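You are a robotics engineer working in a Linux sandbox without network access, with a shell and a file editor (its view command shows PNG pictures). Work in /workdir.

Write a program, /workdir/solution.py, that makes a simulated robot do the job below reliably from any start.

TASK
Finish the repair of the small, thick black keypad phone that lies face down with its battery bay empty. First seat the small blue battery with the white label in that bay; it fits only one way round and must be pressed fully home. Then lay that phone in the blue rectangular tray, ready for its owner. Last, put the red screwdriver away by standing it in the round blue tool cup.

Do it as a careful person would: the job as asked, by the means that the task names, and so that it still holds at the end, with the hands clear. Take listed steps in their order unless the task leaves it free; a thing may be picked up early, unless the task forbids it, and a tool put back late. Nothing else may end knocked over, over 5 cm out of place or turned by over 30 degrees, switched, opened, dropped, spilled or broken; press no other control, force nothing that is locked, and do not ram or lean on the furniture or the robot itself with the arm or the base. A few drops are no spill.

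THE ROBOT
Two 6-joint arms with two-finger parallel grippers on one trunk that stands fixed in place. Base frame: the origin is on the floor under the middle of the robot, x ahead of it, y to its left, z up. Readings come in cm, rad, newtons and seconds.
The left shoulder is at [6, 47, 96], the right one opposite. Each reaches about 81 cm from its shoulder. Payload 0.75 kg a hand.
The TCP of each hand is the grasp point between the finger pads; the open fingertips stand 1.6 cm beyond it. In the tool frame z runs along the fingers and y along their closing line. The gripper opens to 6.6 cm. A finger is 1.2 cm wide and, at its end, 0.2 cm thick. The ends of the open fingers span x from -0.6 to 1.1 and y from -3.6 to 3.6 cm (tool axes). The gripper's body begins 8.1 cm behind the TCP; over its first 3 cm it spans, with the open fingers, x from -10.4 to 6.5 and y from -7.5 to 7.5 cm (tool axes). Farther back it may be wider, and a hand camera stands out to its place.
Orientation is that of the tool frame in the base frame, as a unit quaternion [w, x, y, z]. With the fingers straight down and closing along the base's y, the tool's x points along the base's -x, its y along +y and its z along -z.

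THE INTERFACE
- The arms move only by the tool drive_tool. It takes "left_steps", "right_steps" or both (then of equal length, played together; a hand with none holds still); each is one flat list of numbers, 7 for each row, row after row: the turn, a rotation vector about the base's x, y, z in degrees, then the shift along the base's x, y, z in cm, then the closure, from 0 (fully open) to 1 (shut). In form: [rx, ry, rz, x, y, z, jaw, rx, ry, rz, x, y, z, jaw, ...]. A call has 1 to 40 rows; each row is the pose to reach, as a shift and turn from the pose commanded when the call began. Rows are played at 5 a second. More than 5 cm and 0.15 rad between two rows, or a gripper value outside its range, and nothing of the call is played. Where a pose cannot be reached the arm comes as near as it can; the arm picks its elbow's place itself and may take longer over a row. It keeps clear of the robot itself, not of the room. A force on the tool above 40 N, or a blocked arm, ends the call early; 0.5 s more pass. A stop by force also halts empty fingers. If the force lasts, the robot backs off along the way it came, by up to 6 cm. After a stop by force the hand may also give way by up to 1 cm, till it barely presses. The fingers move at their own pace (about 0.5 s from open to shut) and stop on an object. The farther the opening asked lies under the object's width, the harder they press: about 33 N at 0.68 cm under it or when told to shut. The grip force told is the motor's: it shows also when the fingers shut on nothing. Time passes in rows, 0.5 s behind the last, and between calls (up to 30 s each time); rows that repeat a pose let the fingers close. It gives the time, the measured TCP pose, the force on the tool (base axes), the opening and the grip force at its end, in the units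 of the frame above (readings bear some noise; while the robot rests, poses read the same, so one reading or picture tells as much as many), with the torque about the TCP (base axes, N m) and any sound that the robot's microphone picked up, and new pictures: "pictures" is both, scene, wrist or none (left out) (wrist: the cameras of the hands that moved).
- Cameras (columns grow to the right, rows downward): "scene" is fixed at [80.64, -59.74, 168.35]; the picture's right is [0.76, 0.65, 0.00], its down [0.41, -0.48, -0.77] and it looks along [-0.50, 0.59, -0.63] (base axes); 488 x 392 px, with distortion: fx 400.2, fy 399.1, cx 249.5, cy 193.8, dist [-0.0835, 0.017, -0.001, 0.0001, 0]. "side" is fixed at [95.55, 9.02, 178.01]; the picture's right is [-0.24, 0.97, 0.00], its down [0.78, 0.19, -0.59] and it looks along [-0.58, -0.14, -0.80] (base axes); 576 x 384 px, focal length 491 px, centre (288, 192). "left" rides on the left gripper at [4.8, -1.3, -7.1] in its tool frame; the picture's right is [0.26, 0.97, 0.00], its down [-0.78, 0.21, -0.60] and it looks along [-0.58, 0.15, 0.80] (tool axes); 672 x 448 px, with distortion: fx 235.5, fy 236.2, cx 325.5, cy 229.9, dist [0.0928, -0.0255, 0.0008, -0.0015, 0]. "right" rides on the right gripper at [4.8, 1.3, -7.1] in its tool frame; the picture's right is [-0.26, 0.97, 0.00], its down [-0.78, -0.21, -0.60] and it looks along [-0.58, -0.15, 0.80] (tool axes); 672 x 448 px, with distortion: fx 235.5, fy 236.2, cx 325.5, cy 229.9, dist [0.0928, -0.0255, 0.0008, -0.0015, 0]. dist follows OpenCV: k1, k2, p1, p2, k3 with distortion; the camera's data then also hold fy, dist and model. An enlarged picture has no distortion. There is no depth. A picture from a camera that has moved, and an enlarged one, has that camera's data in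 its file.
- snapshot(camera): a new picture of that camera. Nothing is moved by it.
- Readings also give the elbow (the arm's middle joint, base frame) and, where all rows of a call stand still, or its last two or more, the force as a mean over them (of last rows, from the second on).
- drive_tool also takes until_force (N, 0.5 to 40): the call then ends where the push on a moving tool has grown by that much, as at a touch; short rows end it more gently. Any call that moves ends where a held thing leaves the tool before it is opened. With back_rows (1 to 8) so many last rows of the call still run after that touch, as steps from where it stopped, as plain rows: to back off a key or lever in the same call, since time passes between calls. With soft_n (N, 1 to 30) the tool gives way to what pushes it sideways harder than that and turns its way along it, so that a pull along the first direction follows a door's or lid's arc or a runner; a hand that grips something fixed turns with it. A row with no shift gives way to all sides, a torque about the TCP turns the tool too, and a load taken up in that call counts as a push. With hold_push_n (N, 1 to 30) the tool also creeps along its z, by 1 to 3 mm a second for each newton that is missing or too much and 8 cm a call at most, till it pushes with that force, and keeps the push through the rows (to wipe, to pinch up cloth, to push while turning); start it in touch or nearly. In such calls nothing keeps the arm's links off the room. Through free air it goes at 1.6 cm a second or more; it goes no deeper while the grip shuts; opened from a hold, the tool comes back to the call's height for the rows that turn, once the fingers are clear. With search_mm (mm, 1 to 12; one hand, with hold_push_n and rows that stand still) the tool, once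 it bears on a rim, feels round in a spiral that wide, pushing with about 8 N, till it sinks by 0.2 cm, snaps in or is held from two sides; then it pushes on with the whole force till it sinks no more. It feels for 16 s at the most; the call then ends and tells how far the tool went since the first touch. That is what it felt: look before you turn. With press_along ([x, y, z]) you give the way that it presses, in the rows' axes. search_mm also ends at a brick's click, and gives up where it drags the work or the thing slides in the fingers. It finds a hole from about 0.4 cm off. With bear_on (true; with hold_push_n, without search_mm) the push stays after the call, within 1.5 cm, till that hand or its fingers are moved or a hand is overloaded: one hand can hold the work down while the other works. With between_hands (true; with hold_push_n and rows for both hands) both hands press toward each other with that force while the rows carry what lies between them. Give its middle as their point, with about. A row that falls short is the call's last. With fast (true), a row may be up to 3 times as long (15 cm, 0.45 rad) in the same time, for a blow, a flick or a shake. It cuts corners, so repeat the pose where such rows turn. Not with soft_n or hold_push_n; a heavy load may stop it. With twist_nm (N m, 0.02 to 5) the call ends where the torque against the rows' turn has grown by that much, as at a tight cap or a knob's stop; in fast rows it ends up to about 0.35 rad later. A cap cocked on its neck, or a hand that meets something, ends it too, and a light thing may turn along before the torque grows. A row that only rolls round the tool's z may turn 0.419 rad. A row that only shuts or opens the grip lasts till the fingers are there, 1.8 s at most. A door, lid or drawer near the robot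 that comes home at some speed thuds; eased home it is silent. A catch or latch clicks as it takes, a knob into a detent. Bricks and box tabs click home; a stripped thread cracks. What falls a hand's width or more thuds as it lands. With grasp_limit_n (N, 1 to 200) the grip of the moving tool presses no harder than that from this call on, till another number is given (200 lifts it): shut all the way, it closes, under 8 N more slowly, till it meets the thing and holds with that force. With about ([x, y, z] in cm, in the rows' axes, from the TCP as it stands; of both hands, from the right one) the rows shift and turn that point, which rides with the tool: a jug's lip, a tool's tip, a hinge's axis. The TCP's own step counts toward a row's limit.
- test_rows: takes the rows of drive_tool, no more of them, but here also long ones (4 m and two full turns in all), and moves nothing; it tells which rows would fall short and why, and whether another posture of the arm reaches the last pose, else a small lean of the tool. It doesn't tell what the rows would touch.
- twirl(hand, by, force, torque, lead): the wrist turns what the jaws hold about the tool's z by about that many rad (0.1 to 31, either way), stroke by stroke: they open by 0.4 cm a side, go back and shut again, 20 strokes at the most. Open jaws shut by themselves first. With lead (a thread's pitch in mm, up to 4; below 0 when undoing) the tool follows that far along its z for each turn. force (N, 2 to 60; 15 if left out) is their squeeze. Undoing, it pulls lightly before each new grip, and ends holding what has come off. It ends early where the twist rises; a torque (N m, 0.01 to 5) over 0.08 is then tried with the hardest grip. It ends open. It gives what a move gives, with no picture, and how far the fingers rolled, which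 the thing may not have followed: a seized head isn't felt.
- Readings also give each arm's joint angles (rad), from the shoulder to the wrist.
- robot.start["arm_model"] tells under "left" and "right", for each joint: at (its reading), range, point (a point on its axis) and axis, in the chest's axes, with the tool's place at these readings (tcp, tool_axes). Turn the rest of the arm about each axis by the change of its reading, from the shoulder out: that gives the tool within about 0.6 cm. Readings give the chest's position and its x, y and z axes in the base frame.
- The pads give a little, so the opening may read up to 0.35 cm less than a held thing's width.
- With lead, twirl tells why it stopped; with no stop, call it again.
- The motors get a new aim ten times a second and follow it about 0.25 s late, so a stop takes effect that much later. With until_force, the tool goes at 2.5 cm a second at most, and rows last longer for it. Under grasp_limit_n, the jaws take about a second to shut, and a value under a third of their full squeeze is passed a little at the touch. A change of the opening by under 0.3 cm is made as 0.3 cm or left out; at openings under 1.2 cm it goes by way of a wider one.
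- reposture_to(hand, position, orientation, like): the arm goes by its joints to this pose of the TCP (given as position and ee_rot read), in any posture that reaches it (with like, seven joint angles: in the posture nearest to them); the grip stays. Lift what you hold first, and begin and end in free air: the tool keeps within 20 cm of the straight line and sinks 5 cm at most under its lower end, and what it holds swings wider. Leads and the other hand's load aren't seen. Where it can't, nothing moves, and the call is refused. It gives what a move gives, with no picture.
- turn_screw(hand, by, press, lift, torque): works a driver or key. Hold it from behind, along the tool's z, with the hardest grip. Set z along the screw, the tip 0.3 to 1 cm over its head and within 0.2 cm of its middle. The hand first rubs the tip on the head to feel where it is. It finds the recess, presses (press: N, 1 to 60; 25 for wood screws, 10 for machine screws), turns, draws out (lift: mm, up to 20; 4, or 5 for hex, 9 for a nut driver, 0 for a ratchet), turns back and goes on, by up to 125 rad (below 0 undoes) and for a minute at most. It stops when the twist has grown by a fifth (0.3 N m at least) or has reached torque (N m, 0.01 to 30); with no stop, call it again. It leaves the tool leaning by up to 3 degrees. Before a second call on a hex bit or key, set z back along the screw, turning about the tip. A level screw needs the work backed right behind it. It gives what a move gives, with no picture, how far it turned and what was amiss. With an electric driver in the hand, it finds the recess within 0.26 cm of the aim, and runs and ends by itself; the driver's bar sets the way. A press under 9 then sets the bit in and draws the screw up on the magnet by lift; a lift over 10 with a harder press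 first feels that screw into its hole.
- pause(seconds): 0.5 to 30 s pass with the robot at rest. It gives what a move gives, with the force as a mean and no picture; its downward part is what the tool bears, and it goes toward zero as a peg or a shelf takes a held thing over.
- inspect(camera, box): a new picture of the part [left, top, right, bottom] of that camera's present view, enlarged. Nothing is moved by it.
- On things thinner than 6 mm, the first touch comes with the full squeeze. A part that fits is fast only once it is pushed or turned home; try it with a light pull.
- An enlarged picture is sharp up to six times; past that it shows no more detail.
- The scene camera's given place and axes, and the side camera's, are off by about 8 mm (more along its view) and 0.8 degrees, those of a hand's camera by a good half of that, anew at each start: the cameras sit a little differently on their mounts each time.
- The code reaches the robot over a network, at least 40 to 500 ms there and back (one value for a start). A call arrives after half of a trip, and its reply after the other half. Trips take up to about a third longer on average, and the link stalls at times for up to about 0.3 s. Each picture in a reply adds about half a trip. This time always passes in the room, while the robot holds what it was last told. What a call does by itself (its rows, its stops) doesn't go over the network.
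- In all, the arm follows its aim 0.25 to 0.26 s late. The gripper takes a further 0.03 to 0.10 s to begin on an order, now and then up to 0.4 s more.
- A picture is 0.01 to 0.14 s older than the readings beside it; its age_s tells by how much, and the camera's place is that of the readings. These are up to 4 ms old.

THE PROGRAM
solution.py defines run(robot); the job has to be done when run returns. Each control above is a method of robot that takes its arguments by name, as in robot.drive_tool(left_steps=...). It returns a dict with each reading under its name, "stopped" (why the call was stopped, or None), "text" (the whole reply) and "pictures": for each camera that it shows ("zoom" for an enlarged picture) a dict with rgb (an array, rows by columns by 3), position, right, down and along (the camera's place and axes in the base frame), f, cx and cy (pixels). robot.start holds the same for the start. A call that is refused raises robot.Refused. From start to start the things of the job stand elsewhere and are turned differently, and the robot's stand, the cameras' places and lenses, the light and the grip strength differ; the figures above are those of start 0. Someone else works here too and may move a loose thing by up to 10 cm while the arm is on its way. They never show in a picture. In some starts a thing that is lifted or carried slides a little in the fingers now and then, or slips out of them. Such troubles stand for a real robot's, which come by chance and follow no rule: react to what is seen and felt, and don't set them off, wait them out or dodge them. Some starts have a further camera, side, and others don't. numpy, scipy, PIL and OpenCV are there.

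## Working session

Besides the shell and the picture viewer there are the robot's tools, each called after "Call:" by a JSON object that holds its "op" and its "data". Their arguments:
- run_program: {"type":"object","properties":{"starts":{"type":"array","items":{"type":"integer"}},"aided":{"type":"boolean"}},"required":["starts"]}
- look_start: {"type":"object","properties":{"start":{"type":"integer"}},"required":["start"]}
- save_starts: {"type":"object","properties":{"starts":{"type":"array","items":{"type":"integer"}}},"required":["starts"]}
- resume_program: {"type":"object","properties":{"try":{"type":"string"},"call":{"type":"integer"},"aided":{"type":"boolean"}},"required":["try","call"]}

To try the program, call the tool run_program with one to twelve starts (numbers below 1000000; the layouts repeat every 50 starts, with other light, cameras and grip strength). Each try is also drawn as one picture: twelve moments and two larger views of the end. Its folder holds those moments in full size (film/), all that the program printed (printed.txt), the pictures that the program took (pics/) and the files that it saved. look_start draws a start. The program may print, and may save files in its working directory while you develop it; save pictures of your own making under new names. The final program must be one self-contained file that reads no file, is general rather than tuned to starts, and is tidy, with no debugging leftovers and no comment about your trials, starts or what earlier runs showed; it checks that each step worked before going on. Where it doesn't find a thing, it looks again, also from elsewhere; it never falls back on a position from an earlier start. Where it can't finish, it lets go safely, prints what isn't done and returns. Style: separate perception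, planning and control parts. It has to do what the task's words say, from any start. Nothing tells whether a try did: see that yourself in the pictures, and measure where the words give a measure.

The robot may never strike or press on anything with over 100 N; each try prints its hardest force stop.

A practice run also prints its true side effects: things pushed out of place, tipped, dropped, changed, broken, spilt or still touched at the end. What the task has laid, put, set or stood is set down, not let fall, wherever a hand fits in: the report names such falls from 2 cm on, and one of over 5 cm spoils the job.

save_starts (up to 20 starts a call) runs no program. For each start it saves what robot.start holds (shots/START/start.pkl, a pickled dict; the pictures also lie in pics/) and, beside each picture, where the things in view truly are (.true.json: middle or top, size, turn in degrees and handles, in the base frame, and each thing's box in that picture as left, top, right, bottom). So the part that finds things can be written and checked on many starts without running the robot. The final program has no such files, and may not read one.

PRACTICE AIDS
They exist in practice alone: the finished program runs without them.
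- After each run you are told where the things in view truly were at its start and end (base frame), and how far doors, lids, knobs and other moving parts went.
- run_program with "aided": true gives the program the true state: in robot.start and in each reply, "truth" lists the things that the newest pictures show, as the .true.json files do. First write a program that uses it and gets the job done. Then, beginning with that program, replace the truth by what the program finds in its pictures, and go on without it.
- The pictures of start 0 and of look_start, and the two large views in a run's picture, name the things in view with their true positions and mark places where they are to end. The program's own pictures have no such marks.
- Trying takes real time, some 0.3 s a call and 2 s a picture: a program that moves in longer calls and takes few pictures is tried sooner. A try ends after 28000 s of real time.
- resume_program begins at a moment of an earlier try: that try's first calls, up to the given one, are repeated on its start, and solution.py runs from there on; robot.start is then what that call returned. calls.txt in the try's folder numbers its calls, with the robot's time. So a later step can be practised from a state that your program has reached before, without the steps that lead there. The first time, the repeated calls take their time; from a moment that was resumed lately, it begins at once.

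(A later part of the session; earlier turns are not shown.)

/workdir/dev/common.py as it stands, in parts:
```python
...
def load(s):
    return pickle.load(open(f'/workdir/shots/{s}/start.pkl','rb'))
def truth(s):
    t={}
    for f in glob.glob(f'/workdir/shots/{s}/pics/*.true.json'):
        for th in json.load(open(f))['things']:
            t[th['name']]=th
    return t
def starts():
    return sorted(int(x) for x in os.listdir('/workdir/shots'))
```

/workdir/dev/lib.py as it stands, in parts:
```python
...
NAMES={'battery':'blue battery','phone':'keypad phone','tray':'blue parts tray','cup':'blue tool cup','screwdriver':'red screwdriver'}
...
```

```bash
cd /workdir; ls; cat src/p1_geometry.py; cat src/p2_perception.py
```

```text
dev
pics
runs
shots
solution.py
src
start0
"""Seat the battery in the keypad phone, lay the phone in the tray, stand the screwdriver in the cup.

Lengths are in cm, angles in rad, poses are 4 x 4 matrices. The parts of the program:
geometry, perception (shapes fitted to pictures), planning (kinematics, clearance,
grasps), control (the arms) and the job itself.
"""
import itertools
from dataclasses import dataclass, field

import cv2
import numpy as np
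from scipy import fft, ndimage
from scipy.spatial.transform import Rotation

COUNTER_Z = 90.0


# ---------------------------------------------------------------- geometry

def pose_of(rotation=np.eye(3), position=(0, 0, 0)):
    pose = np.eye(4)
    pose[:3, :3] = rotation
    pose[:3, 3] = position
    return pose


def shift(x=0.0, y=0.0, z=0.0):
    return pose_of(position=(x, y, z))


def turn(axis, angle):
    """The pose that turns by an angle about the axis 'x', 'y' or 'z'."""
    i, j = {"x": (1, 2), "y": (2, 0), "z": (0, 1)}[axis]
    pose = np.eye(4)
    pose[i, i] = pose[j, j] = np.cos(angle)
    pose[j, i] = np.sin(angle)
    pose[i, j] = -np.sin(angle)
    return pose


def flat_pose(x, y, yaw=0.0):
    """The pose of a thing that lies flat on the counter."""
    return shift(x, y, COUNTER_Z) @ turn("z", yaw)


def inverse(pose):
    return pose_of(pose[:3, :3].T, -pose[:3, :3].T @ pose[:3, 3])


def apply(pose, points):
    return np.asarray(points, float) @ pose[:3, :3].T + pose[:3, 3]


def rotation_vector(pose):
    return Rotation.from_matrix(pose[:3, :3]).as_rotvec()


def rotation_by(vector):
    return Rotation.from_rotvec(vector).as_matrix()


def yaw_of(pose):
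    return np.arctan2(pose[1, 0], pose[0, 0])


def tilt_of(pose):
    return np.arccos(np.clip(pose[2, 2], -1, 1))


def gap(a, b):
    """The distance and the angle between two poses."""
    return np.linalg.norm(a[:3, 3] - b[:3, 3]), np.linalg.norm(rotation_vector(inverse(a) @ b))


def blend(a, b, share):
    rotation = a[:3, :3] @ rotation_by(share * rotation_vector(inverse(a) @ b))
    return pose_of(rotation, (1 - share) * a[:3, 3] + share * b[:3, 3])


def unit(vectors):
    return vectors / (np.linalg.norm(vectors, axis=-1, keepdims=True) + 1e-12)


# ---------------------------------------------------------------- perception: pictures

class View:
    """A picture with its camera. `hidden` marks the pixels that something near covers."""

    def __init__(self, picture, mount=np.eye(4)):
        self.rgb = np.asarray(picture["rgb"], np.float32)
        self.size = np.array(self.rgb.shape[1::-1])
        self.focal = np.array([picture["f"], picture.get("fy", picture["f"])])
        self.centre = np.array([picture["cx"], picture["cy"]]) - 0.5
        self.distortion = np.array(picture.get("dist", np.zeros(5)), float)
        axes = np.column_stack([picture["right"], picture["down"], picture["along"]])
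        self.pose = pose_of(Rotation.from_matrix(axes).as_matrix(), picture["position"]) @ mount
        self.hidden = np.zeros(self.rgb.shape[:2], np.uint8)
        self._images = {}

    @property
    def eye(self):
        return self.pose[:3, 3]

    def project(self, points):
        local = apply(inverse(self.pose), points)
        plane = np.clip(local[..., :2] / np.maximum(local[..., 2:], 1e-3), -20, 20)
        x, y = plane[..., 0], plane[..., 1]
        k1, k2, p1, p2, k3 = self.distortion
        square = np.minimum(x * x + y * y, 3.0)
        gain = 1 + square * (k1 + square * (k2 + square * k3))
        bent = np.stack([x * gain + 2 * p1 * x * y + p2 * (square + 2 * x * x),
                         y * gain + 2 * p2 * x * y + p1 * (square + 2 * y * y)], -1)
        return bent * self.focal + self.centre

    def shows(self, pixels, border=3):
        inside = np.all((pixels >= border) & (pixels <= self.size - 1 - border), axis=-1)
        index = np.clip(np.round(pixels), 0, self.size - 1).astype(int)
        return inside & (self.hidden[index[..., 1], index[..., 0]] == 0)

    def hide(self, points, margin=0.15):
        """Mark what lies behind the convex hull of these points as hidden."""
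        points = points[apply(inverse(self.pose), points)[:, 2] > 0.5]
        if len(points) > 2:
            hull = cv2.convexHull(np.round(self.project(points)).astype(np.int32))
            cv2.fillPoly(self.hidden, [hull], 1)
            cv2.polylines(self.hidden, [hull], True, 1, int(2 * margin * self.scale(points)) + 1)

    def scale(self, points):
        """Pixels to the cm at these points."""
        return self.focal[0] / max(np.median(apply(inverse(self.pose), points)[..., 2]), 2.0)

    def image(self, channel, blur):
        """The picture's brightness, redness or blueness, blurred by so many pixels."""
        blur = round(2 * blur) / 2
        if (channel, blur) not in self._images:
            weights = {"light": (0.4, 0.45, 0.15), "red": (1, -1, 0), "blue": (-1, 0, 1)}[channel]
            plain = self.rgb @ np.float32(weights)
            self._images[channel, blur] = cv2.GaussianBlur(plain, (0, 0), blur) if blur else plain
        return self._images[channel, blur]

    def sample(self, channel, pixels, blur):
        pixels = pixels.astype(np.float32)
        return cv2.remap(self.image(channel, blur), pixels[..., 0], pixels[..., 1], cv2.INTER_LINEAR,
                         borderMode=cv2.BORDER_REPLICATE)

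    def level(self, channel, pixels, blur):
        """A channel on a scale that depends little on the exposure."""
        light = self.sample("light", pixels, blur)
        if channel == "light":
            return np.log(np.maximum(light, 0) + 15)
        return np.clip(self.sample(channel, pixels, blur) / (light + 15), 0, 1)


# ---------------------------------------------------------------- perception: shapes

def line(a, b, polarity, spacing=0.3):
    """Edge samples, a row each: point, direction, polarity (1: higher on the left, 0: either)."""
    a, b = np.array(a, float), np.array(b, float)
    count = max(1, int(round(np.linalg.norm(b - a) / spacing)))
    points = a + np.outer((np.arange(count) + 0.5) / count, b - a)
    return np.column_stack([points, np.tile(unit(b - a), (count, 1)), np.full(count, polarity)])


def chain(corners, polarity, spacing=0.3):
    return np.vstack([line(a, b, polarity, spacing) for a, b in zip(corners, np.roll(corners, -1, 0))])


def ring(x, y, z, radius, count):
    angles = np.arange(count) * 2 * np.pi / count
    return np.column_stack([x + radius * np.cos(angles), y + radius * np.sin(angles), np.full(count, z)])


def box(xs, ys, zs):
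    return np.array(list(itertools.product(xs, ys, zs)), float)


def silhouette(corners, eye, spacing):
    """The outline of a convex body that stands out from its background."""
    along = unit(corners.mean(0) - eye)
    right = unit(np.cross(along, (0.3, 0.9, 0.31)))
    rays = corners - eye
    flat = np.column_stack([rays @ right, rays @ np.cross(right, along)]) / np.maximum(rays @ along, 0.1)[:, None]
    return chain(corners[cv2.convexHull(np.float32(flat * 1000), returnPoints=False)[:, 0]], 1, spacing)


def within(x, y, half_width, low, high, radius=0.0):
    """Which points lie in a rectangle with rounded corners."""
    dx = np.maximum(np.abs(x) - half_width + radius, 0)
    dy = np.maximum(np.abs(y - (low + high) / 2) - (high - low) / 2 + radius, 0)
    return np.hypot(dx, dy) <= radius


class Shape:
    """What a thing looks like. Its origin is under its middle, z is up and y runs along it.

    `paint` gives the look from above for the coarse search (NaN: unknown), in the planes `layers`;
    `edges` gives the edges seen from a point, for the fine fit.
    """
    channel = "light"
    yaws = np.radians(np.arange(0, 360, 8))
    grain = 0.2
    contrast = 0.15
    least_match = 0.45
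    least_support = 0.6
    search_widths = (0.5, 0.3, 0.2, 0.12, 0.06, 0.04)

    def coloured_right(self, view, pose):
        return True


class Battery(Shape):
    """The contacts are at +y, beside the blue part of the label."""
    name = "battery"
    corners = box((-1.95, 1.95), (-3.2, 3.2), (0, 0.5))
    layers = (0.5,)
    top = 0.5

    def paint(self, x, y):
        white = within(x, y, 1.78, -2.93, 0.5) | (y > 2.76)
        print_ = within(x + 0.97, y, 0.6, -1.0, 0.2) | within(x, y, 1.2, -2.4, -1.85)
        return np.where(within(x, y, 1.95, -3.2, 3.2), white - 0.45 * print_, np.nan)

    def edges(self, eye):
        z = self.top
        edges = [line((-1.6, -2.93, z), (1.6, -2.93, z), 1), line((1.78, -2.7, z), (1.78, 0.3, z), 1),
                 line((1.6, 0.505, z), (-1.6, 0.505, z), 1), line((-1.78, 0.3, z), (-1.78, -2.7, z), 1),
                 line((-1.8, 2.757, z), (1.8, 2.757, z), 1, 0.2)]
        for x in (0.6, 1.004, 1.408):
            edges += [line((x - 0.138, 2.95, z), (x - 0.138, 3.13, z), 1), line((x + 0.138, 2.95, z), (x + 0.138, 3.13, z), -1)]
        return np.vstack(edges)

    def coloured_right(self, view, pose):
        def blueness(ys):
            pixels = view.project(apply(pose, box(np.linspace(-1.7, 1.7, 8), ys, [self.top])))
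            seen = view.shows(pixels, 0)
            return np.median(view.level("blue", pixels[None], 0.5)[0][seen]) if seen.any() else np.nan
        return not blueness((0.7, 1.5, 2.1)) - blueness((-1.3, -1.5, -2.7)) < 0.1


class Phone(Shape):
    """The camera hump with its silver plate is at +y; the bay's pins stand against the hump."""
    name = "phone"
    corners = box((-2.6, 2.6), (-6.1, 6.1), (0, 1.4))
    layers = (1.35,)
    rim, floor, hump = 1.25, 0.75, 1.4
    bay_half_width, bay_foot = 2.15, -4.94
    seat = shift(0, -1.55, 0.75)
    plate = np.array([(-1.5, 2.59), (1.5, 2.59), (1.6, 4.7), (0.4, 5.3), (-1.6, 5.0)])
    lens = (0.7, 4.19)
    contrast = 0.1

    def paint(self, x, y):
        following = np.roll(self.plate, -1, 0)
        on_plate = np.all([(b[0] - a[0]) * (y - a[1]) >= (b[1] - a[1]) * (x - a[0]) for a, b in zip(self.plate, following)], 0)
        bright = on_plate & (np.hypot(x - self.lens[0], y - self.lens[1]) > 0.32)
        return np.where(within(x, y, 2.55, -6.05, 6.05, 1.0), bright, np.nan)

    def body_edges(self, eye):
        z = self.hump
        edges = [line((-1.25, 2.59, z), (1.25, 2.59, z), 1, 0.2), line((1.51, 2.8, z), (1.595, 4.5, z), 1, 0.2),
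                 line((1.4, 4.8, z), (0.55, 5.22, z), 1, 0.2), line((0.2, 5.27, z), (-1.3, 5.04, z), 1, 0.2),
                 line((-1.58, 4.7, z), (-1.5, 2.8, z), 1, 0.2), chain(ring(*self.lens, z + 0.035, 0.325, 10), -1)]
        for side in (-1, 1):
            if side * eye[0] < 2.6:
                edges.append(line((side * 2.6, -4.8, self.rim), (side * 2.6, 4.8, self.rim), 0, 0.5))
            if side * eye[1] < 6.1:
                edges.append(line((-1.5, side * 6.1, self.rim), (1.5, side * 6.1, self.rim), 0, 0.5))
        return edges

    def edges(self, eye):
        edges = self.body_edges(eye)
        for side in (-1, 1):
            x = side * self.bay_half_width
            if self.bay_half_width - side * eye[0] > 0.15 * eye[2]:
                edges += [line((x, -4.6, self.rim), (x, 1.5, self.rim), -side, 0.5), line((x, -4.6, self.floor), (x, 1.2, self.floor), side, 0.7)]
        if eye[1] - self.bay_foot > 0.15 * eye[2]:
            edges += [line((-1.8, self.bay_foot, self.rim), (1.8, self.bay_foot, self.rim), -1, 0.5),
                      line((-1.6, self.bay_foot, self.floor), (1.6, self.bay_foot, self.floor), 1, 0.7)]
        return np.vstack(edges)

    def coloured_right(self, view, pose):
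        pixels = view.project(apply(pose, box((-2.0, 0.0, 2.0), (2.2, 5.6), [self.hump])))[None]
        return np.median(view.level("red", pixels, 0.5) + view.level("blue", pixels, 0.5)) < 0.3


class Tray(Shape):
    name = "tray"
    corners = box((-5.0, 5.0), (-7.0, 7.0), (0, 3.5))
    layers = (0.0, 3.5)
    channel = "blue"
    yaws = np.radians(np.arange(0, 180, 10))
    grain = 0.5
    search_widths = (1.5, 1.0, 0.5, 0.3, 0.15, 0.1)
    floor = 0.25

    def paint(self, x, y):
        return np.where(within(x, y, 7.5, -9.5, 9.5), within(x, y, 5.0, -7.0, 7.0), np.nan)

    def edges(self, eye):
        return silhouette(self.corners, eye, 0.6)

    def coloured_right(self, view, pose):
        return filled(self, view, pose, box(np.linspace(-4, 4, 5), np.linspace(-6, 6, 7), [3.5]), 0.5)


class Cup(Shape):
    name = "cup"
    radius, height, floor = 3.75, 8.5, 0.4
    corners = np.vstack([ring(0, 0, 0, radius, 32), ring(0, 0, height, radius, 32)])
    layers = (0.0, 4.25, 8.5)
    channel = "blue"
    yaws = (0.0,)
    grain = 0.4
    least_match = 0.35
    search_widths = (1.5, 1.0, 0.5, 0.3, 0.15, 0.1)

    def paint(self, x, y):
        return np.where(np.hypot(x, y) < 6.0, np.hypot(x, y) < self.radius, np.nan)

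    def edges(self, eye):
        return silhouette(self.corners, eye, 0.6)

    def coloured_right(self, view, pose):
        return filled(self, view, pose, np.vstack([ring(0, 0, z, 2.6, 8) for z in (1, 4, 7.5)]), 0.2)


class Screwdriver(Shape):
    """The origin is on its axis; the tip is at +y, the wider cap at -y."""
    name = "screwdriver"
    radius, tip = 0.47, 5.15
    corners = box((-0.6, 0.6), (-6.35, 5.15), (-0.5, 0.6))
    rest_height = 0.55
    layers = (0.0,)
    channel = "red"
    yaws = np.radians(np.arange(0, 360, 6))
    cap = np.vstack([ring(0, 0, y, r, 12)[:, [0, 2, 1]] for y, r in ((-5.15, 0.45), (-5.65, 0.66), (-6.35, 0.66))])
    search_widths = (0.6, 0.4, 0.25, 0.15, 0.1, 0.08)

    def paint(self, x, y):
        red = within(x, y, 0.5, -5.2, 2.35) | within(x, y, 0.7, -6.35, -5.4)
        return np.where(within(x, y, 1.8, -7.6, 4.5), red, np.nan)

    def edges(self, eye):
        up = unit(eye * (1, 0, 1)) * self.radius
        right = np.cross((0, 1, 0), up)
        front, back = np.array([0, 2.35, 0]), np.array([0, -5.1, 0])
        cap = silhouette(self.cap, eye, 0.15)
        return np.vstack([line(back + right, front + right, 1), line(front - right, back - right, 1),
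                          line(front + 0.9 * up + 0.6 * right, front + 0.9 * up - 0.6 * right, 1, 0.1), cap[cap[:, 1] < -5.3]])

    def coloured_right(self, view, pose):
        return filled(self, view, pose, box([0], np.linspace(-6, 2, 17), [0]), 0.4)


def filled(shape, view, pose, points, least):
    """Whether most of these points of a shape show its colour."""
    pixels = view.project(apply(pose, points))
    levels = view.level(shape.channel, pixels[None], 0.5)[0][view.shows(pixels, 0)]
    return len(levels) > 0 and np.mean(levels > least) > 0.7


Shape.rest_height = 0.0
BATTERY, PHONE, TRAY, CUP, SCREWDRIVER = Battery(), Phone(), Tray(), Cup(), Screwdriver()


# ---------------------------------------------------------------- perception: search and fit

@dataclass
class Sighting:
    pose: np.ndarray
    support: float
    seen: float
    match: float = 0.0


def propose(shape, view, area, count=4):
    """Likely flat poses in an area (x0, x1, y0, y1), by masked correlation in top views of the picture."""
    reach = np.linalg.norm(shape.corners[:, :2], axis=1).max() + 2.5
    half = int(reach / shape.grain)
    xs = np.arange(area[0] - half * shape.grain, area[1] + reach, shape.grain)
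    ys = np.arange(area[2] - half * shape.grain, area[3] + reach, shape.grain)
    size = [fft.next_fast_len(len(axis), True) for axis in (xs, ys)]
    tops = []
    for height in shape.layers:
        points = np.stack(np.broadcast_arrays(xs[:, None], ys, COUNTER_Z + shape.rest_height + height), -1)
        pixels = view.project(points)
        valid = np.float32(view.shows(pixels, 0))
        if not valid.any():
            return []
        level = view.level(shape.channel, pixels, 0.4 * shape.grain * view.scale(points[valid > 0]))
        level = (level - level[valid > 0].mean()) * valid
        tops.append([fft.rfft2(layer, size) for layer in (valid, level, level * level)])

    def correlate(spectrum, kernel):
        return fft.irfft2(spectrum * kernel, size)[:len(xs) - 2 * half, :len(ys) - 2 * half]

    offsets = np.arange(-half, half + 1) * shape.grain
    scores = []
    for yaw in shape.yaws:
        cos, sin = np.cos(yaw), np.sin(yaw)
        paint = shape.paint(cos * offsets[:, None] + sin * offsets, cos * offsets - sin * offsets[:, None])
        mask = np.float32(~np.isnan(paint))
        paint = np.float32(np.nan_to_num(paint - np.nanmean(paint)))
        ones, plain, square = (np.conj(fft.rfft2(layer, size)) for layer in (mask, paint, paint * paint))
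        score = 0
        for valid, level, level_square in tops:
            pixels = np.maximum(correlate(valid, ones), 1)
            level_sum, paint_sum = correlate(level, ones), correlate(valid, plain)
            level_spread = np.maximum(correlate(level_square, ones) - level_sum ** 2 / pixels, 0) + pixels * 0.08 ** 2
            paint_spread = np.maximum(correlate(valid, square) - paint_sum ** 2 / pixels, 0.7 * np.sum(paint * paint))
            shared = correlate(level, plain) - level_sum * paint_sum / pixels
            score = score + shared / np.sqrt(level_spread * paint_spread) * (pixels > 0.5 * mask.sum())
        scores.append(score / len(tops))
    scores = np.array(scores)
    peaks = np.argwhere((scores == ndimage.maximum_filter(scores, (5, 9, 9), mode=("wrap", "nearest", "nearest")))
                        & (scores > shape.least_match))
    peaks = sorted(map(tuple, peaks), key=lambda peak: -scores[peak])[:count]
    return [(flat_pose(xs[i + half], ys[j + half], shape.yaws[k]) @ shift(z=shape.rest_height), float(scores[k, i, j]))
            for k, i, j in peaks]


def measure_edges(shape, view, pose, width):
    """For the visible edge samples: their points, picture normals, nearest edge pixels and whether one was found."""
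    edges = shape.edges(apply(inverse(pose), view.eye))
    points = apply(pose, edges[:, :3])
    pixels = view.project(points)
    seen = view.shows(pixels)
    if seen.sum() < 8:
        return None
    edges, pixels, points = edges[seen], pixels[seen], points[seen]
    tangents = unit(view.project(points + 0.01 * edges[:, 3:6] @ pose[:3, :3].T) - pixels)
    normals = tangents[:, ::-1] * (1, -1)
    scale = view.scale(points)
    radius = max(2.0, width * scale)
    blur = max(0.5, radius / 5)
    steps = np.linspace(-radius, radius, 25)
    across = pixels[:, None] + steps[:, None] * normals[:, None]
    slope = 0
    for along in np.linspace(-0.08, 0.08, 5) * scale:
        centre = across + along * tangents[:, None]
        offset = max(1.0, blur) * normals[:, None]
        slope = slope + (view.sample(shape.channel, centre + offset, blur) - view.sample(shape.channel, centre - offset, blur)) / 5
    polarity = edges[:, 6:]
    slope = np.where(polarity == 0, np.abs(slope), slope * polarity)
    inner = slope[:, 1:-1]
    crests = np.where((inner >= slope[:, :-2]) & (inner >= slope[:, 2:]), inner, 0)
    best = np.argmax(crests * np.exp(-(steps[1:-1] / radius) ** 2), axis=1)
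    rows = np.arange(len(best))
    before, peak, after = slope[rows, best], slope[rows, best + 1], slope[rows, best + 2]
    between = np.clip(0.5 * (before - after) / np.minimum(before - 2 * peak + after, -1e-6), -0.5, 0.5)
    targets = pixels + (steps[best + 1] + between * (steps[1] - steps[0]))[:, None] * normals
    found = crests[rows, best] > shape.contrast * (view.sample("light", targets[None], blur)[0] + 10)
    return edges[:, :3], normals, targets, found & view.shows(targets, 1), radius, seen.mean()


def nudged(pose, step):
    return pose @ pose_of(rotation_by(step[3:]), step[:3])


def fit(shape, views, guess, leeway=(3, 3, 1, 0.07, 0.07, 0.3), widths=None):
    """Fit a shape's pose to the edges in the views. `leeway` is how far the guess may be off."""
    step, leeway = np.zeros(6), np.array(leeway, float)
    for width in np.repeat(widths or shape.search_widths, 2):
        measured = [(view, measure_edges(shape, view, nudged(guess, step), width)) for view in views]
        measured = [(view, *edges) for view, edges in measured if edges]
        if not measured:
            return Sighting(guess, 0.0, 0.0)

        def misses(step):
            pose = nudged(guess, step)
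            return np.concatenate([np.sum((view.project(apply(pose, points)) - targets) * normals, axis=1) / radius
                                   for view, points, normals, targets, _, radius, _ in measured])

        found = np.concatenate([edges[4] for edges in measured])
        miss = misses(step)
        slopes = np.column_stack([(misses(step + 1e-4 * axis) - miss) / 1e-4 for axis in np.eye(6)])
        change = np.zeros(6)
        for softness in (0.6, 0.4, 0.25, 0.15):
            weights = found / (1 + ((miss + slopes @ change) / softness) ** 2) ** 2 / 0.5 ** 2
            normal = slopes.T @ (slopes * weights[:, None]) + np.diag(leeway ** -2)
            change = -np.linalg.solve(normal, slopes.T @ (weights * miss) + step / leeway ** 2)
        step = step + change
    support = np.mean(found & (np.abs(misses(step)) < 0.45))
    return Sighting(nudged(guess, step), float(support), max(edges[6] for edges in measured))


def search(shape, view, area):
    """The sightings of a shape in an area of the counter, the best first."""
    sightings = []
    for guess, match in propose(shape, view, area):
        sighting = fit(shape, [view], guess)
        sighting.match = match
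        if shape.coloured_right(view, sighting.pose):
            sightings.append(sighting)
    return sorted(sightings, key=lambda sighting: -sighting.support - sighting.match)
```

```bash
cd /workdir; cat dev/motion0.py; cat dev/lib.py; cat dev/common.py; cat dev/mont.py; cat dev/t_coarse.py; ls runs; ls dev
```

```text
class Kinematics:
    def __init__(self, start, side):
        model = start["arm_model"][side]
        points = np.array(model["point"])
        self.shoulder = points[1] + start["chest position"]
        self.upper = np.linalg.norm(points[3] - points[1])
        self.fore = np.linalg.norm(points[5] - points[3])
        self.hand = np.linalg.norm(model["tcp"] - points[5])
    def forward(self, q):
        upper = shift(*self.shoulder) @ turn("z", q[0]) @ turn("y", q[1])
        fore = upper @ shift(z=self.upper) @ turn("y", q[2])
        return fore @ shift(z=self.fore) @ turn("z", q[3]) @ turn("y", q[4]) @ turn("z", q[5]) @ shift(z=self.hand)
    def joints(self, pose):
        wrist = pose[:3, 3] - self.hand * pose[:3, 2] - self.shoulder
        bend = np.arccos(np.clip((wrist @ wrist - self.upper ** 2 - self.fore ** 2) / (2 * self.upper * self.fore), -1, 1))
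        waist = np.arctan2(wrist[1], wrist[0])
        lean = np.arctan2(np.hypot(*wrist[:2]), wrist[2]) - np.arctan2(self.fore * np.sin(bend), self.upper + self.fore * np.cos(bend))
        rest = inverse(turn("z", waist) @ turn("y", lean + bend)) @ pose
        return np.array([waist, lean, bend, np.arctan2(rest[1, 2], rest[0, 2]), np.arccos(rest[2, 2]), np.arctan2(rest[2, 1], -rest[2, 0])])
DEAD=np.array([2.5,19,5,1,2,2])*1e-3
class Arm:
    def __init__(s,robot,side):
        s.robot=robot; s.side=side; s.kin=Kinematics(robot.start,side); s.read(robot.start); s.jaw=0
    def read(s,r):
        w,x,y,z=r[s.side+'_ee_rot']; s.pose=pose_of(Rotation.from_quat([x,y,z,w]).as_matrix(),r[s.side+'_position']); s.r=r
    def go(s,target,jaw=None):
        if jaw is not None: s.jaw=jaw
        q0=s.kin.joints(s.pose); q1=s.kin.joints(target); q1[2]=max(q1[2],0.3)
        for n in range(1,37):
            P=[s.kin.forward(q0+(q1-q0)*k/n) for k in range(n+1)]
            if all(gap(a,b)[0]<3 and gap(a,b)[1]<0.11 for a,b in zip(P,P[1:])): break
        sl=np.clip((q1-q0)/.002,-1,1)*DEAD
        Q=[q0+sl]+[q0+(q1-q0)*k/n+sl for k in range(1,n+1)]+[q1+sl,q1]
        rows=[]
        for q in Q:
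            c=s.kin.forward(q); rows+=list(np.degrees(rotation_vector(c@inverse(s.pose))))+list(c[:3,3]-s.pose[:3,3])+[s.jaw]
        s.read(s.robot.drive_tool(**{s.side+'_steps':[float(x) for x in rows]}))
        if s.r['stopped']: print('stopped',s.r['stopped'])
def tool(p,yaw,tilt=0): return shift(*p)@turn('z',yaw)@turn('y',np.pi-tilt)
class Rec:
    def __init__(s,robot): s.robot=robot; s.start=robot.start; s.Refused=robot.Refused; s.log=[('start',{},robot.start)]; s.tag=''
    def __getattr__(s,n):
        def f(**kw):
            r=getattr(s.robot,n)(**kw); s.log.append((s.tag or n,kw,r)); return r
        return f
    def save(s):
        import pickle; pickle.dump(s.log,open('log.pkl','wb'))
import glob
for f in sorted(glob.glob('/workdir/src/p*.py')): exec(compile(open(f).read(),f,'exec'))
import pickle, json, os, sys, time
from mont import mont
np.set_printoptions(suppress=True,precision=2,linewidth=170)
def overlay(view,items,g=0.7):
    im=(255*(view.rgb/255.)**g).astype(np.uint8).copy()
    im[view.hidden>0]=im[view.hidden>0]//2+np.uint8([0,50,0])
    for (shape,pose),c in zip(items,[(255,0,0),(255,255,0),(0,255,0),(0,255,255),(255,0,255)]*9):
        e=shape.edges(apply(inverse(pose),view.eye))
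        for u in view.project(apply(pose,e[:,:3])):
            if abs(u).max()<3000: cv2.circle(im,(int(u[0]*16),int(u[1]*16)),12,c,-1,cv2.LINE_AA,4)
    return im
NAMES={'battery':'blue battery','phone':'keypad phone','tray':'blue parts tray','cup':'blue tool cup','screwdriver':'red screwdriver'}
def true_pose(t,shape):
    t=t.get(NAMES[shape.name])
    return None if t is None else flat_pose(*t['centre'][:2],np.radians(t['yaw']))@shift(z=shape.rest_height)
import pickle, json, glob, os, numpy as np
def load(s):
    return pickle.load(open(f'/workdir/shots/{s}/start.pkl','rb'))
def truth(s):
    t={}
    for f in glob.glob(f'/workdir/shots/{s}/pics/*.true.json'):
        for th in json.load(open(f))['things']:
            t[th['name']]=th
    return t
def starts():
    return sorted(int(x) for x in os.listdir('/workdir/shots'))
import sys,cv2,numpy as np,glob
def mont(files,cols,scale=1.0,gamma=1.0,out='/workdir/dev/m.png'):
    ims=[]
    for f in files:
        im=cv2.imread(f) if isinstance(f,str) else f[:,:,::-1].copy()
        if gamma!=1: im=(255*(im/255.)**gamma).astype(np.uint8)
        im=cv2.resize(im,None,fx=scale,fy=scale,interpolation=cv2.INTER_AREA if scale<1 else cv2.INTER_CUBIC)
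        if isinstance(f,str): cv2.putText(im,f.split('/')[-1][:-4],(4,14),0,0.5,(0,255,255),1)
        ims.append(im)
    H=max(i.shape[0] for i in ims); W=max(i.shape[1] for i in ims)
    rows=(len(ims)+cols-1)//cols
    m=np.zeros((H*rows,W*cols,3),np.uint8)
    for k,im in enumerate(ims): m[k//cols*H:k//cols*H+im.shape[0],k%cols*W:k%cols*W+im.shape[1]]=im
    cv2.imwrite(out,m)
if __name__=='__main__':
    mont(sys.argv[4:],int(sys.argv[1]),float(sys.argv[2]),float(sys.argv[3]))
from lib import *
from common import *
from multiprocessing import Pool
def one(s):
    d=load(s); t=truth(s); out=[]
    for cam in ('scene','side'):
        v=View(d['pictures'][cam])
        for sh in (BATTERY,PHONE,TRAY,CUP,SCREWDRIVER):
            P=true_pose(t,sh); t0=time.time()
            r=search(sh,v,(22,72,-42,42)); res=[]
            for x in r:
                e=np.linalg.norm((x.pose-P)[:2,3]) if P is not None else -1
                a=(np.degrees(yaw_of(x.pose)-yaw_of(P))+180)%360-180 if P is not None else 0
                if sh is TRAY: a=(a+90)%180-90
                if sh is CUP: a=0
                res.append((e,a,x.match,x.support,x.pose[2,3]-90-sh.rest_height,np.degrees(tilt_of(x.pose))))
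            out.append((s,cam,sh.name,res,time.time()-t0))
    return out
if __name__=='__main__':
    cv2.setNumThreads(1)
    with Pool(2) as p: O=sum(p.map(one,starts()[:int(sys.argv[1])]),[])
    pickle.dump(O,open('coarse.pkl','wb'))
    for n in NAMES:
        o=[x for x in O if x[2]==n]
        good=lambda r:r[0]<3.5 and abs(r[1])<15
        top=[x[3][0] for x in o if x[3] and good(x[3][0])]; bad=[r for x in o for r in x[3] if r[0]>3.5]
        print(n,'top ok',len(top),'/',len(o),'time %.2f'%np.mean([x[4] for x in o]),'err',np.percentile([r[0] for r in top],[50,100]),'match',np.percentile([r[2] for r in top],[0,10,50]),'support',np.percentile([r[3] for r in top],[0,10,50]),'| false match',np.percentile([r[2] for r in bad]or[0],[50,100]),'support',np.percentile([r[3] for r in bad]or[0],[50,100]))
        print('    fails:',[(x[0],x[1][:2],np.round(x[3][0][:4],1).tolist() if x[3] else None) for x in o if not(x[3] and good(x[3][0]))][:14])
004_start0
005_start4
006_start8
007_start10
007_start8
007_start9
008_start10
009_start8
009_start9
010_start11
base0.py
bat_cal.pkl
cal_bat.py
cal_phone.py
cal_phone2.py
calib.py
coarse.pkl
common.py
kin.py
lib.py
m.png
mont.py
motion0.py
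phone_cal.pkl
phone_cal2.pkl
plot.py
t_coarse.py
vis.py
```

View /workdir/start0/pics/000_scene.png

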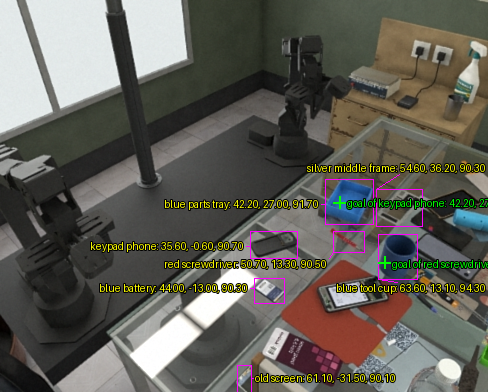

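```bash
cd /workdir/dev; cat > layouts.py <<'E'
from lib import *
from common import *
for s in starts():
    t=truth(s)
    print(s,' '.join('%s(%.0f,%.0f,%d)'%(k[:3],*t[n]['centre'][:2],t[n]['yaw']) if n in t else k+'?' for k,n in NAMES.items()))
d=load(0); print(d.keys()); print(json.dumps(truth(0)['blue battery'])); print(json.dumps(truth(0)['keypad phone']))
print({k:(v if k!='rgb' else v.shape) for k,v in d['pictures']['right'].items()})
print(list(truth(0).keys()))
E
python layouts.py; cat vis.py | head -70
```

```text
0 bat(44,-13,-90) pho(36,-1,-27) tra(42,27,-168) cup(64,13,93) scr(51,13,-97)
1 bat(49,-33,-90) pho(42,-20,91) tra(42,6,-30) cup(66,-8,-90) scr(44,-10,73)
2 bat(44,-23,-90) pho(37,-9,-88) tra(33,19,-167) cup(54,10,50) scr(41,5,36)
3 bat(44,-13,-90) pho(35,-1,8) tra(35,30,-36) cup(54,19,-80) scr(32,9,-93)
4 bat(44,-18,-90) pho(31,-8,-39) tra(32,17,83) cup(61,8,-90) scr(49,7,122)
5 bat(44,-18,-90) pho(33,-4,-38) tra(37,25,-129) cup(64,8,-86) scr(47,7,-168)
6 battery? pho(48,3,2) tra(38,20,157) cup(66,12,-90) scr(37,8,110)
7 bat(44,-18,-90) pho(37,-7,-124) tra(32,16,64) cup(54,12,17) scr(46,8,-164)
8 bat(44,-18,-90) pho(34,-3,-123) tra(36,24,-30) cup(61,8,-90) scr(50,8,-101)
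9 bat(49,-18,-90) pho(41,-3,-15) tra(39,25,-164) cup(58,15,45) scr(49,10,3)
10 bat(49,-18,-90) pho(38,-13,-131) tra(35,22,-30) cup(58,8,-96) scr(42,0,164)
11 bat(44,-18,-90) pho(32,-6,-127) tra(40,23,-20) cup(54,12,-38) scr(38,4,105)
12 bat(49,-23,-90) pho(39,-18,-9) tra(44,23,74) cup(58,5,142) scr(46,-1,98)
13 bat(49,-18,-90) pho(45,-4,101) tra(44,29,5) cup(64,8,-91) scr(46,19,88)
14 bat(44,-18,-90) pho(41,-6,101) tra(33,17,52) cup(61,8,-90) scr(44,3,-93)
15 bat(44,-18,-90) pho(31,-3,-160) tra(40,26,-51) cup(61,8,-90) scr(44,7,113)
16 bat(44,-18,-90) pho(32,-6,-39) tra(38,17,-165) cup(54,10,93) scr(40,5,-96)
17 bat(44,-18,-90) pho(43,-2,54) tra(35,25,-151) cup(61,8,-90) scr(39,7,73)
18 bat(44,-18,-90) pho(41,-5,-114) tra(32,22,28) cup(61,8,-90) scr(48,16,-72)
19 bat(44,-18,-90) pho(34,-8,31) tra(32,18,177) cup(61,8,-90) scr(43,20,-16)
20 bat(44,-18,-90) pho(33,-6,43) tra(38,32,148) cup(54,8,0) scr(32,6,118)
21 bat(49,-18,-90) pho(36,-12,-145) tra(38,19,-80) cup(66,8,-90) scr(43,6,128)
22 bat(49,-23,-90) pho(45,-8,158) tra(37,17,-42) cup(64,4,2) scr(46,4,62)
23 bat(44,-13,-90) pho(37,2,6) tra(33,31,-115) cup(54,21,-84) scr(50,12,-74)
24 bat(44,-18,-90) pho(42,-7,-172) tra(40,29,-82) cup(53,10,-178) scr(32,3,49)
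25 bat(44,-28,-90) pho(36,-11,107) tra(32,10,68) cup(54,3,161) scr(44,3,167)
26 bat(44,-18,-90) pho(38,-8,-49) tra(43,24,-162) cup(61,8,-90) scr(40,6,-70)
27 battery? pho(40,6,89) tra(37,24,-17) cup(58,18,4) scr(41,12,96)
28 bat(44,-18,-90) pho(30,-4,-112) tra(46,14,95) cup(60,8,88) scr(31,9,25)
29 bat(44,-13,-90) pho(36,0,-116) tra(44,34,-178) cup(61,12,-90) scr(49,20,135)
30 bat(44,-18,-90) pho(34,-7,-87) tra(38,24,78) cup(61,8,-90) scr(47,10,144)
31 bat(49,-18,-90) pho(36,-0,66) tra(42,15,178) cup(66,8,-90) scr(54,7,-83)
32 bat(49,-18,-90) pho(43,-5,-41) tra(49,16,-9) cup(60,11,100) scr(40,16,-10)
33 bat(44,-23,-90) pho(35,-10,-74) tra(32,19,-109) cup(54,13,-2) scr(39,-0,73)
34 bat(44,-13,-90) pho(40,2,-54) tra(31,22,175) cup(61,12,-90) scr(41,19,30)
35 bat(49,-23,-90) pho(38,-14,-113) tra(42,17,175) cup(59,11,150) scr(49,-0,-58)
36 bat(49,-18,-90) pho(46,-8,38) tra(49,25,-1) cup(66,8,-90) scr(38,6,-16)
37 bat(49,-18,-90) pho(36,-7,-140) tra(43,26,103) cup(66,8,-90) scr(56,10,16)
38 bat(44,-13,-90) pho(35,0,165) tra(34,23,-137) cup(61,12,-90) scr(45,8,-4)
39 bat(44,-18,-90) pho(42,-4,-17) tra(29,11,165) cup(61,8,-90) scr(47,11,176)
40 bat(49,-18,-90) pho(48,1,61) tra(40,22,-38) cup(67,8,5) scr(54,16,-18)
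41 bat(44,-18,-90) pho(31,-12,-142) tra(38,28,124) cup(63,8,-83) scr(36,6,17)
42 bat(44,-28,-90) pho(36,-10,-74) tra(31,8,95) cup(55,-1,-179) scr(45,2,32)
43 bat(49,-18,-90) pho(38,-8,46) tra(44,30,71) cup(66,8,-90) scr(40,6,165)
44 bat(44,-18,-90) pho(38,-0,79) tra(39,27,-150) cup(55,10,15) scr(40,14,98)
45 bat(44,-23,-90) pho(30,-10,-105) tra(28,15,175) cup(53,8,-160) scr(46,6,2)
46 bat(44,-13,-90) pho(32,2,-128) tra(35,32,76) cup(61,12,-90) scr(33,12,-112)
47 battery? pho(47,4,140) tra(39,23,-88) cup(59,19,162) scr(36,11,152)
48 bat(44,-18,-90) pho(35,-10,89) tra(36,27,158) cup(59,8,2) scr(48,6,-172)
49 bat(44,-28,-90) pho(42,-12,110) tra(42,22,123) cup(54,1,-7) scr(37,-2,-87)
dict_keys(['stopped', 'text', 'clock', 'left_position', 'left_ee_rot', 'left_wrist_force', 'left_torque', 'left_opening', 'left_grasp_force', 'left_joint angles', 'left_elbow', 'right_position', 'right_ee_rot', 'right_wrist_force', 'right_torque', 'right_opening', 'right_grasp_force', 'right_joint angles', 'right_elbow', 'chest position', 'chest axes', 'pictures', 'arm_model'])
{"name": "blue battery", "centre": [44.0, -13.0, 90.3], "size": [3.9, 6.4, 0.5], "yaw": -90.0, "tilt": 0, "foot_top_z": [90.0, 90.5], "box": [17, 113, 73, 160]}
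{"name": "keypad phone", "centre": [35.6, -0.6, 90.7], "size": [5.2, 12.2, 1.4], "yaw": -27.0, "tilt": 0, "foot_top_z": [90.0, 91.4], "box": [69, 43, 199, 151]}
{'position': array([ 25.3 , -45.88, 122.92]), 'right': array([ 0.26,  0.97, -0.  ]), 'down': array([ 0.78, -0.21,  0.59]), 'along': array([ 0.57, -0.15, -0.81]), 'f': 235.5, 'cx': 325.5, 'cy': 229.9, 'fy': 236.2, 'dist': array([ 0.09, -0.03,  0.  , -0.  ,  0.  ]), 'model': 'radial', 'age_s': 0.04, 'rgb': (448, 672, 3)}
['keypad phone', 'blue parts tray', 'red screwdriver', 'blue tool cup', 'swivel cap', 'silver middle frame', 'torch box lid', 'old screen', 'white glue tube', 'head torch', 'blue battery']
import numpy as np, cv2, pickle
from scipy.spatial.transform import Rotation as Rot
def Rz(a): return Rot.from_euler('z',a,degrees=True).as_matrix()
def T(R=np.eye(3),p=(0,0,0)):
    M=np.eye(4); M[:3,:3]=R; M[:3,3]=p; return M
def ap(M,P): return np.asarray(P,float)@M[:3,:3].T+M[:3,3]
class View:
    def __init__(s,pic):
        s.rgb=pic['rgb']; s.f=pic['f']; s.fy=pic.get('fy',pic['f']); s.cx=pic['cx']; s.cy=pic['cy']
        s.dist=np.array(pic.get('dist',np.zeros(5)),float)
        R=np.c_[pic['right'],pic['down'],pic['along']]; U,_,Vt=np.linalg.svd(R)
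        s.pose=T(U@Vt,pic['position']); s.h,s.w=s.rgb.shape[:2]
    def proj(s,P):
        x=P[...,0]/P[...,2]; y=P[...,1]/P[...,2]; k1,k2,p1,p2,k3=s.dist
        r2=x*x+y*y; g=1+r2*(k1+r2*(k2+r2*k3))
        return np.stack([s.f*(x*g+2*p1*x*y+p2*(r2+2*x*x))+s.cx-0.5, s.fy*(y*g+p1*(r2+2*y*y)+2*p2*x*y)+s.cy-0.5],-1)
def rectify(v,M,z,xr,yr,res):
    xs=np.arange(xr[0],xr[1],res); ys=np.arange(yr[1],yr[0],-res)
    X,Y=np.meshgrid(xs,ys); uv=v.proj(ap(M,np.stack([X,Y,np.full_like(X,z)],-1))).astype(np.float32)
    return cv2.remap(v.rgb,uv[...,0],uv[...,1],cv2.INTER_CUBIC)
def grid(im,xr,yr,res):
    im=im.copy()
    for x in range(int(np.ceil(xr[0])),int(xr[1])+1):
        for y in range(int(np.ceil(yr[0])),int(yr[1])+1):
            cv2.circle(im,(int(round((x-xr[0])/res)),int(round((yr[1]-y)/res))),2 if x or y else 4,(255,0,0),-1)
    return im
def gam(im,g=0.6): return (255*(im/255.)**g).astype(np.uint8)
def zooms(run):
    L=pickle.load(open(f'/workdir/runs/{run}/log.pkl','rb'))
    return [(tag,View(r['pictures']['zoom'])) for tag,r in L if 'zoom' in r.get('pictures',{})]
def zooms2(run):
    L=pickle.load(open(f'/workdir/runs/{run}/log.pkl','rb'))
    return [(tag,View(r['pictures']['zoom'])) for tag,kw,r in L if 'zoom' in r.get('pictures',{})]
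```

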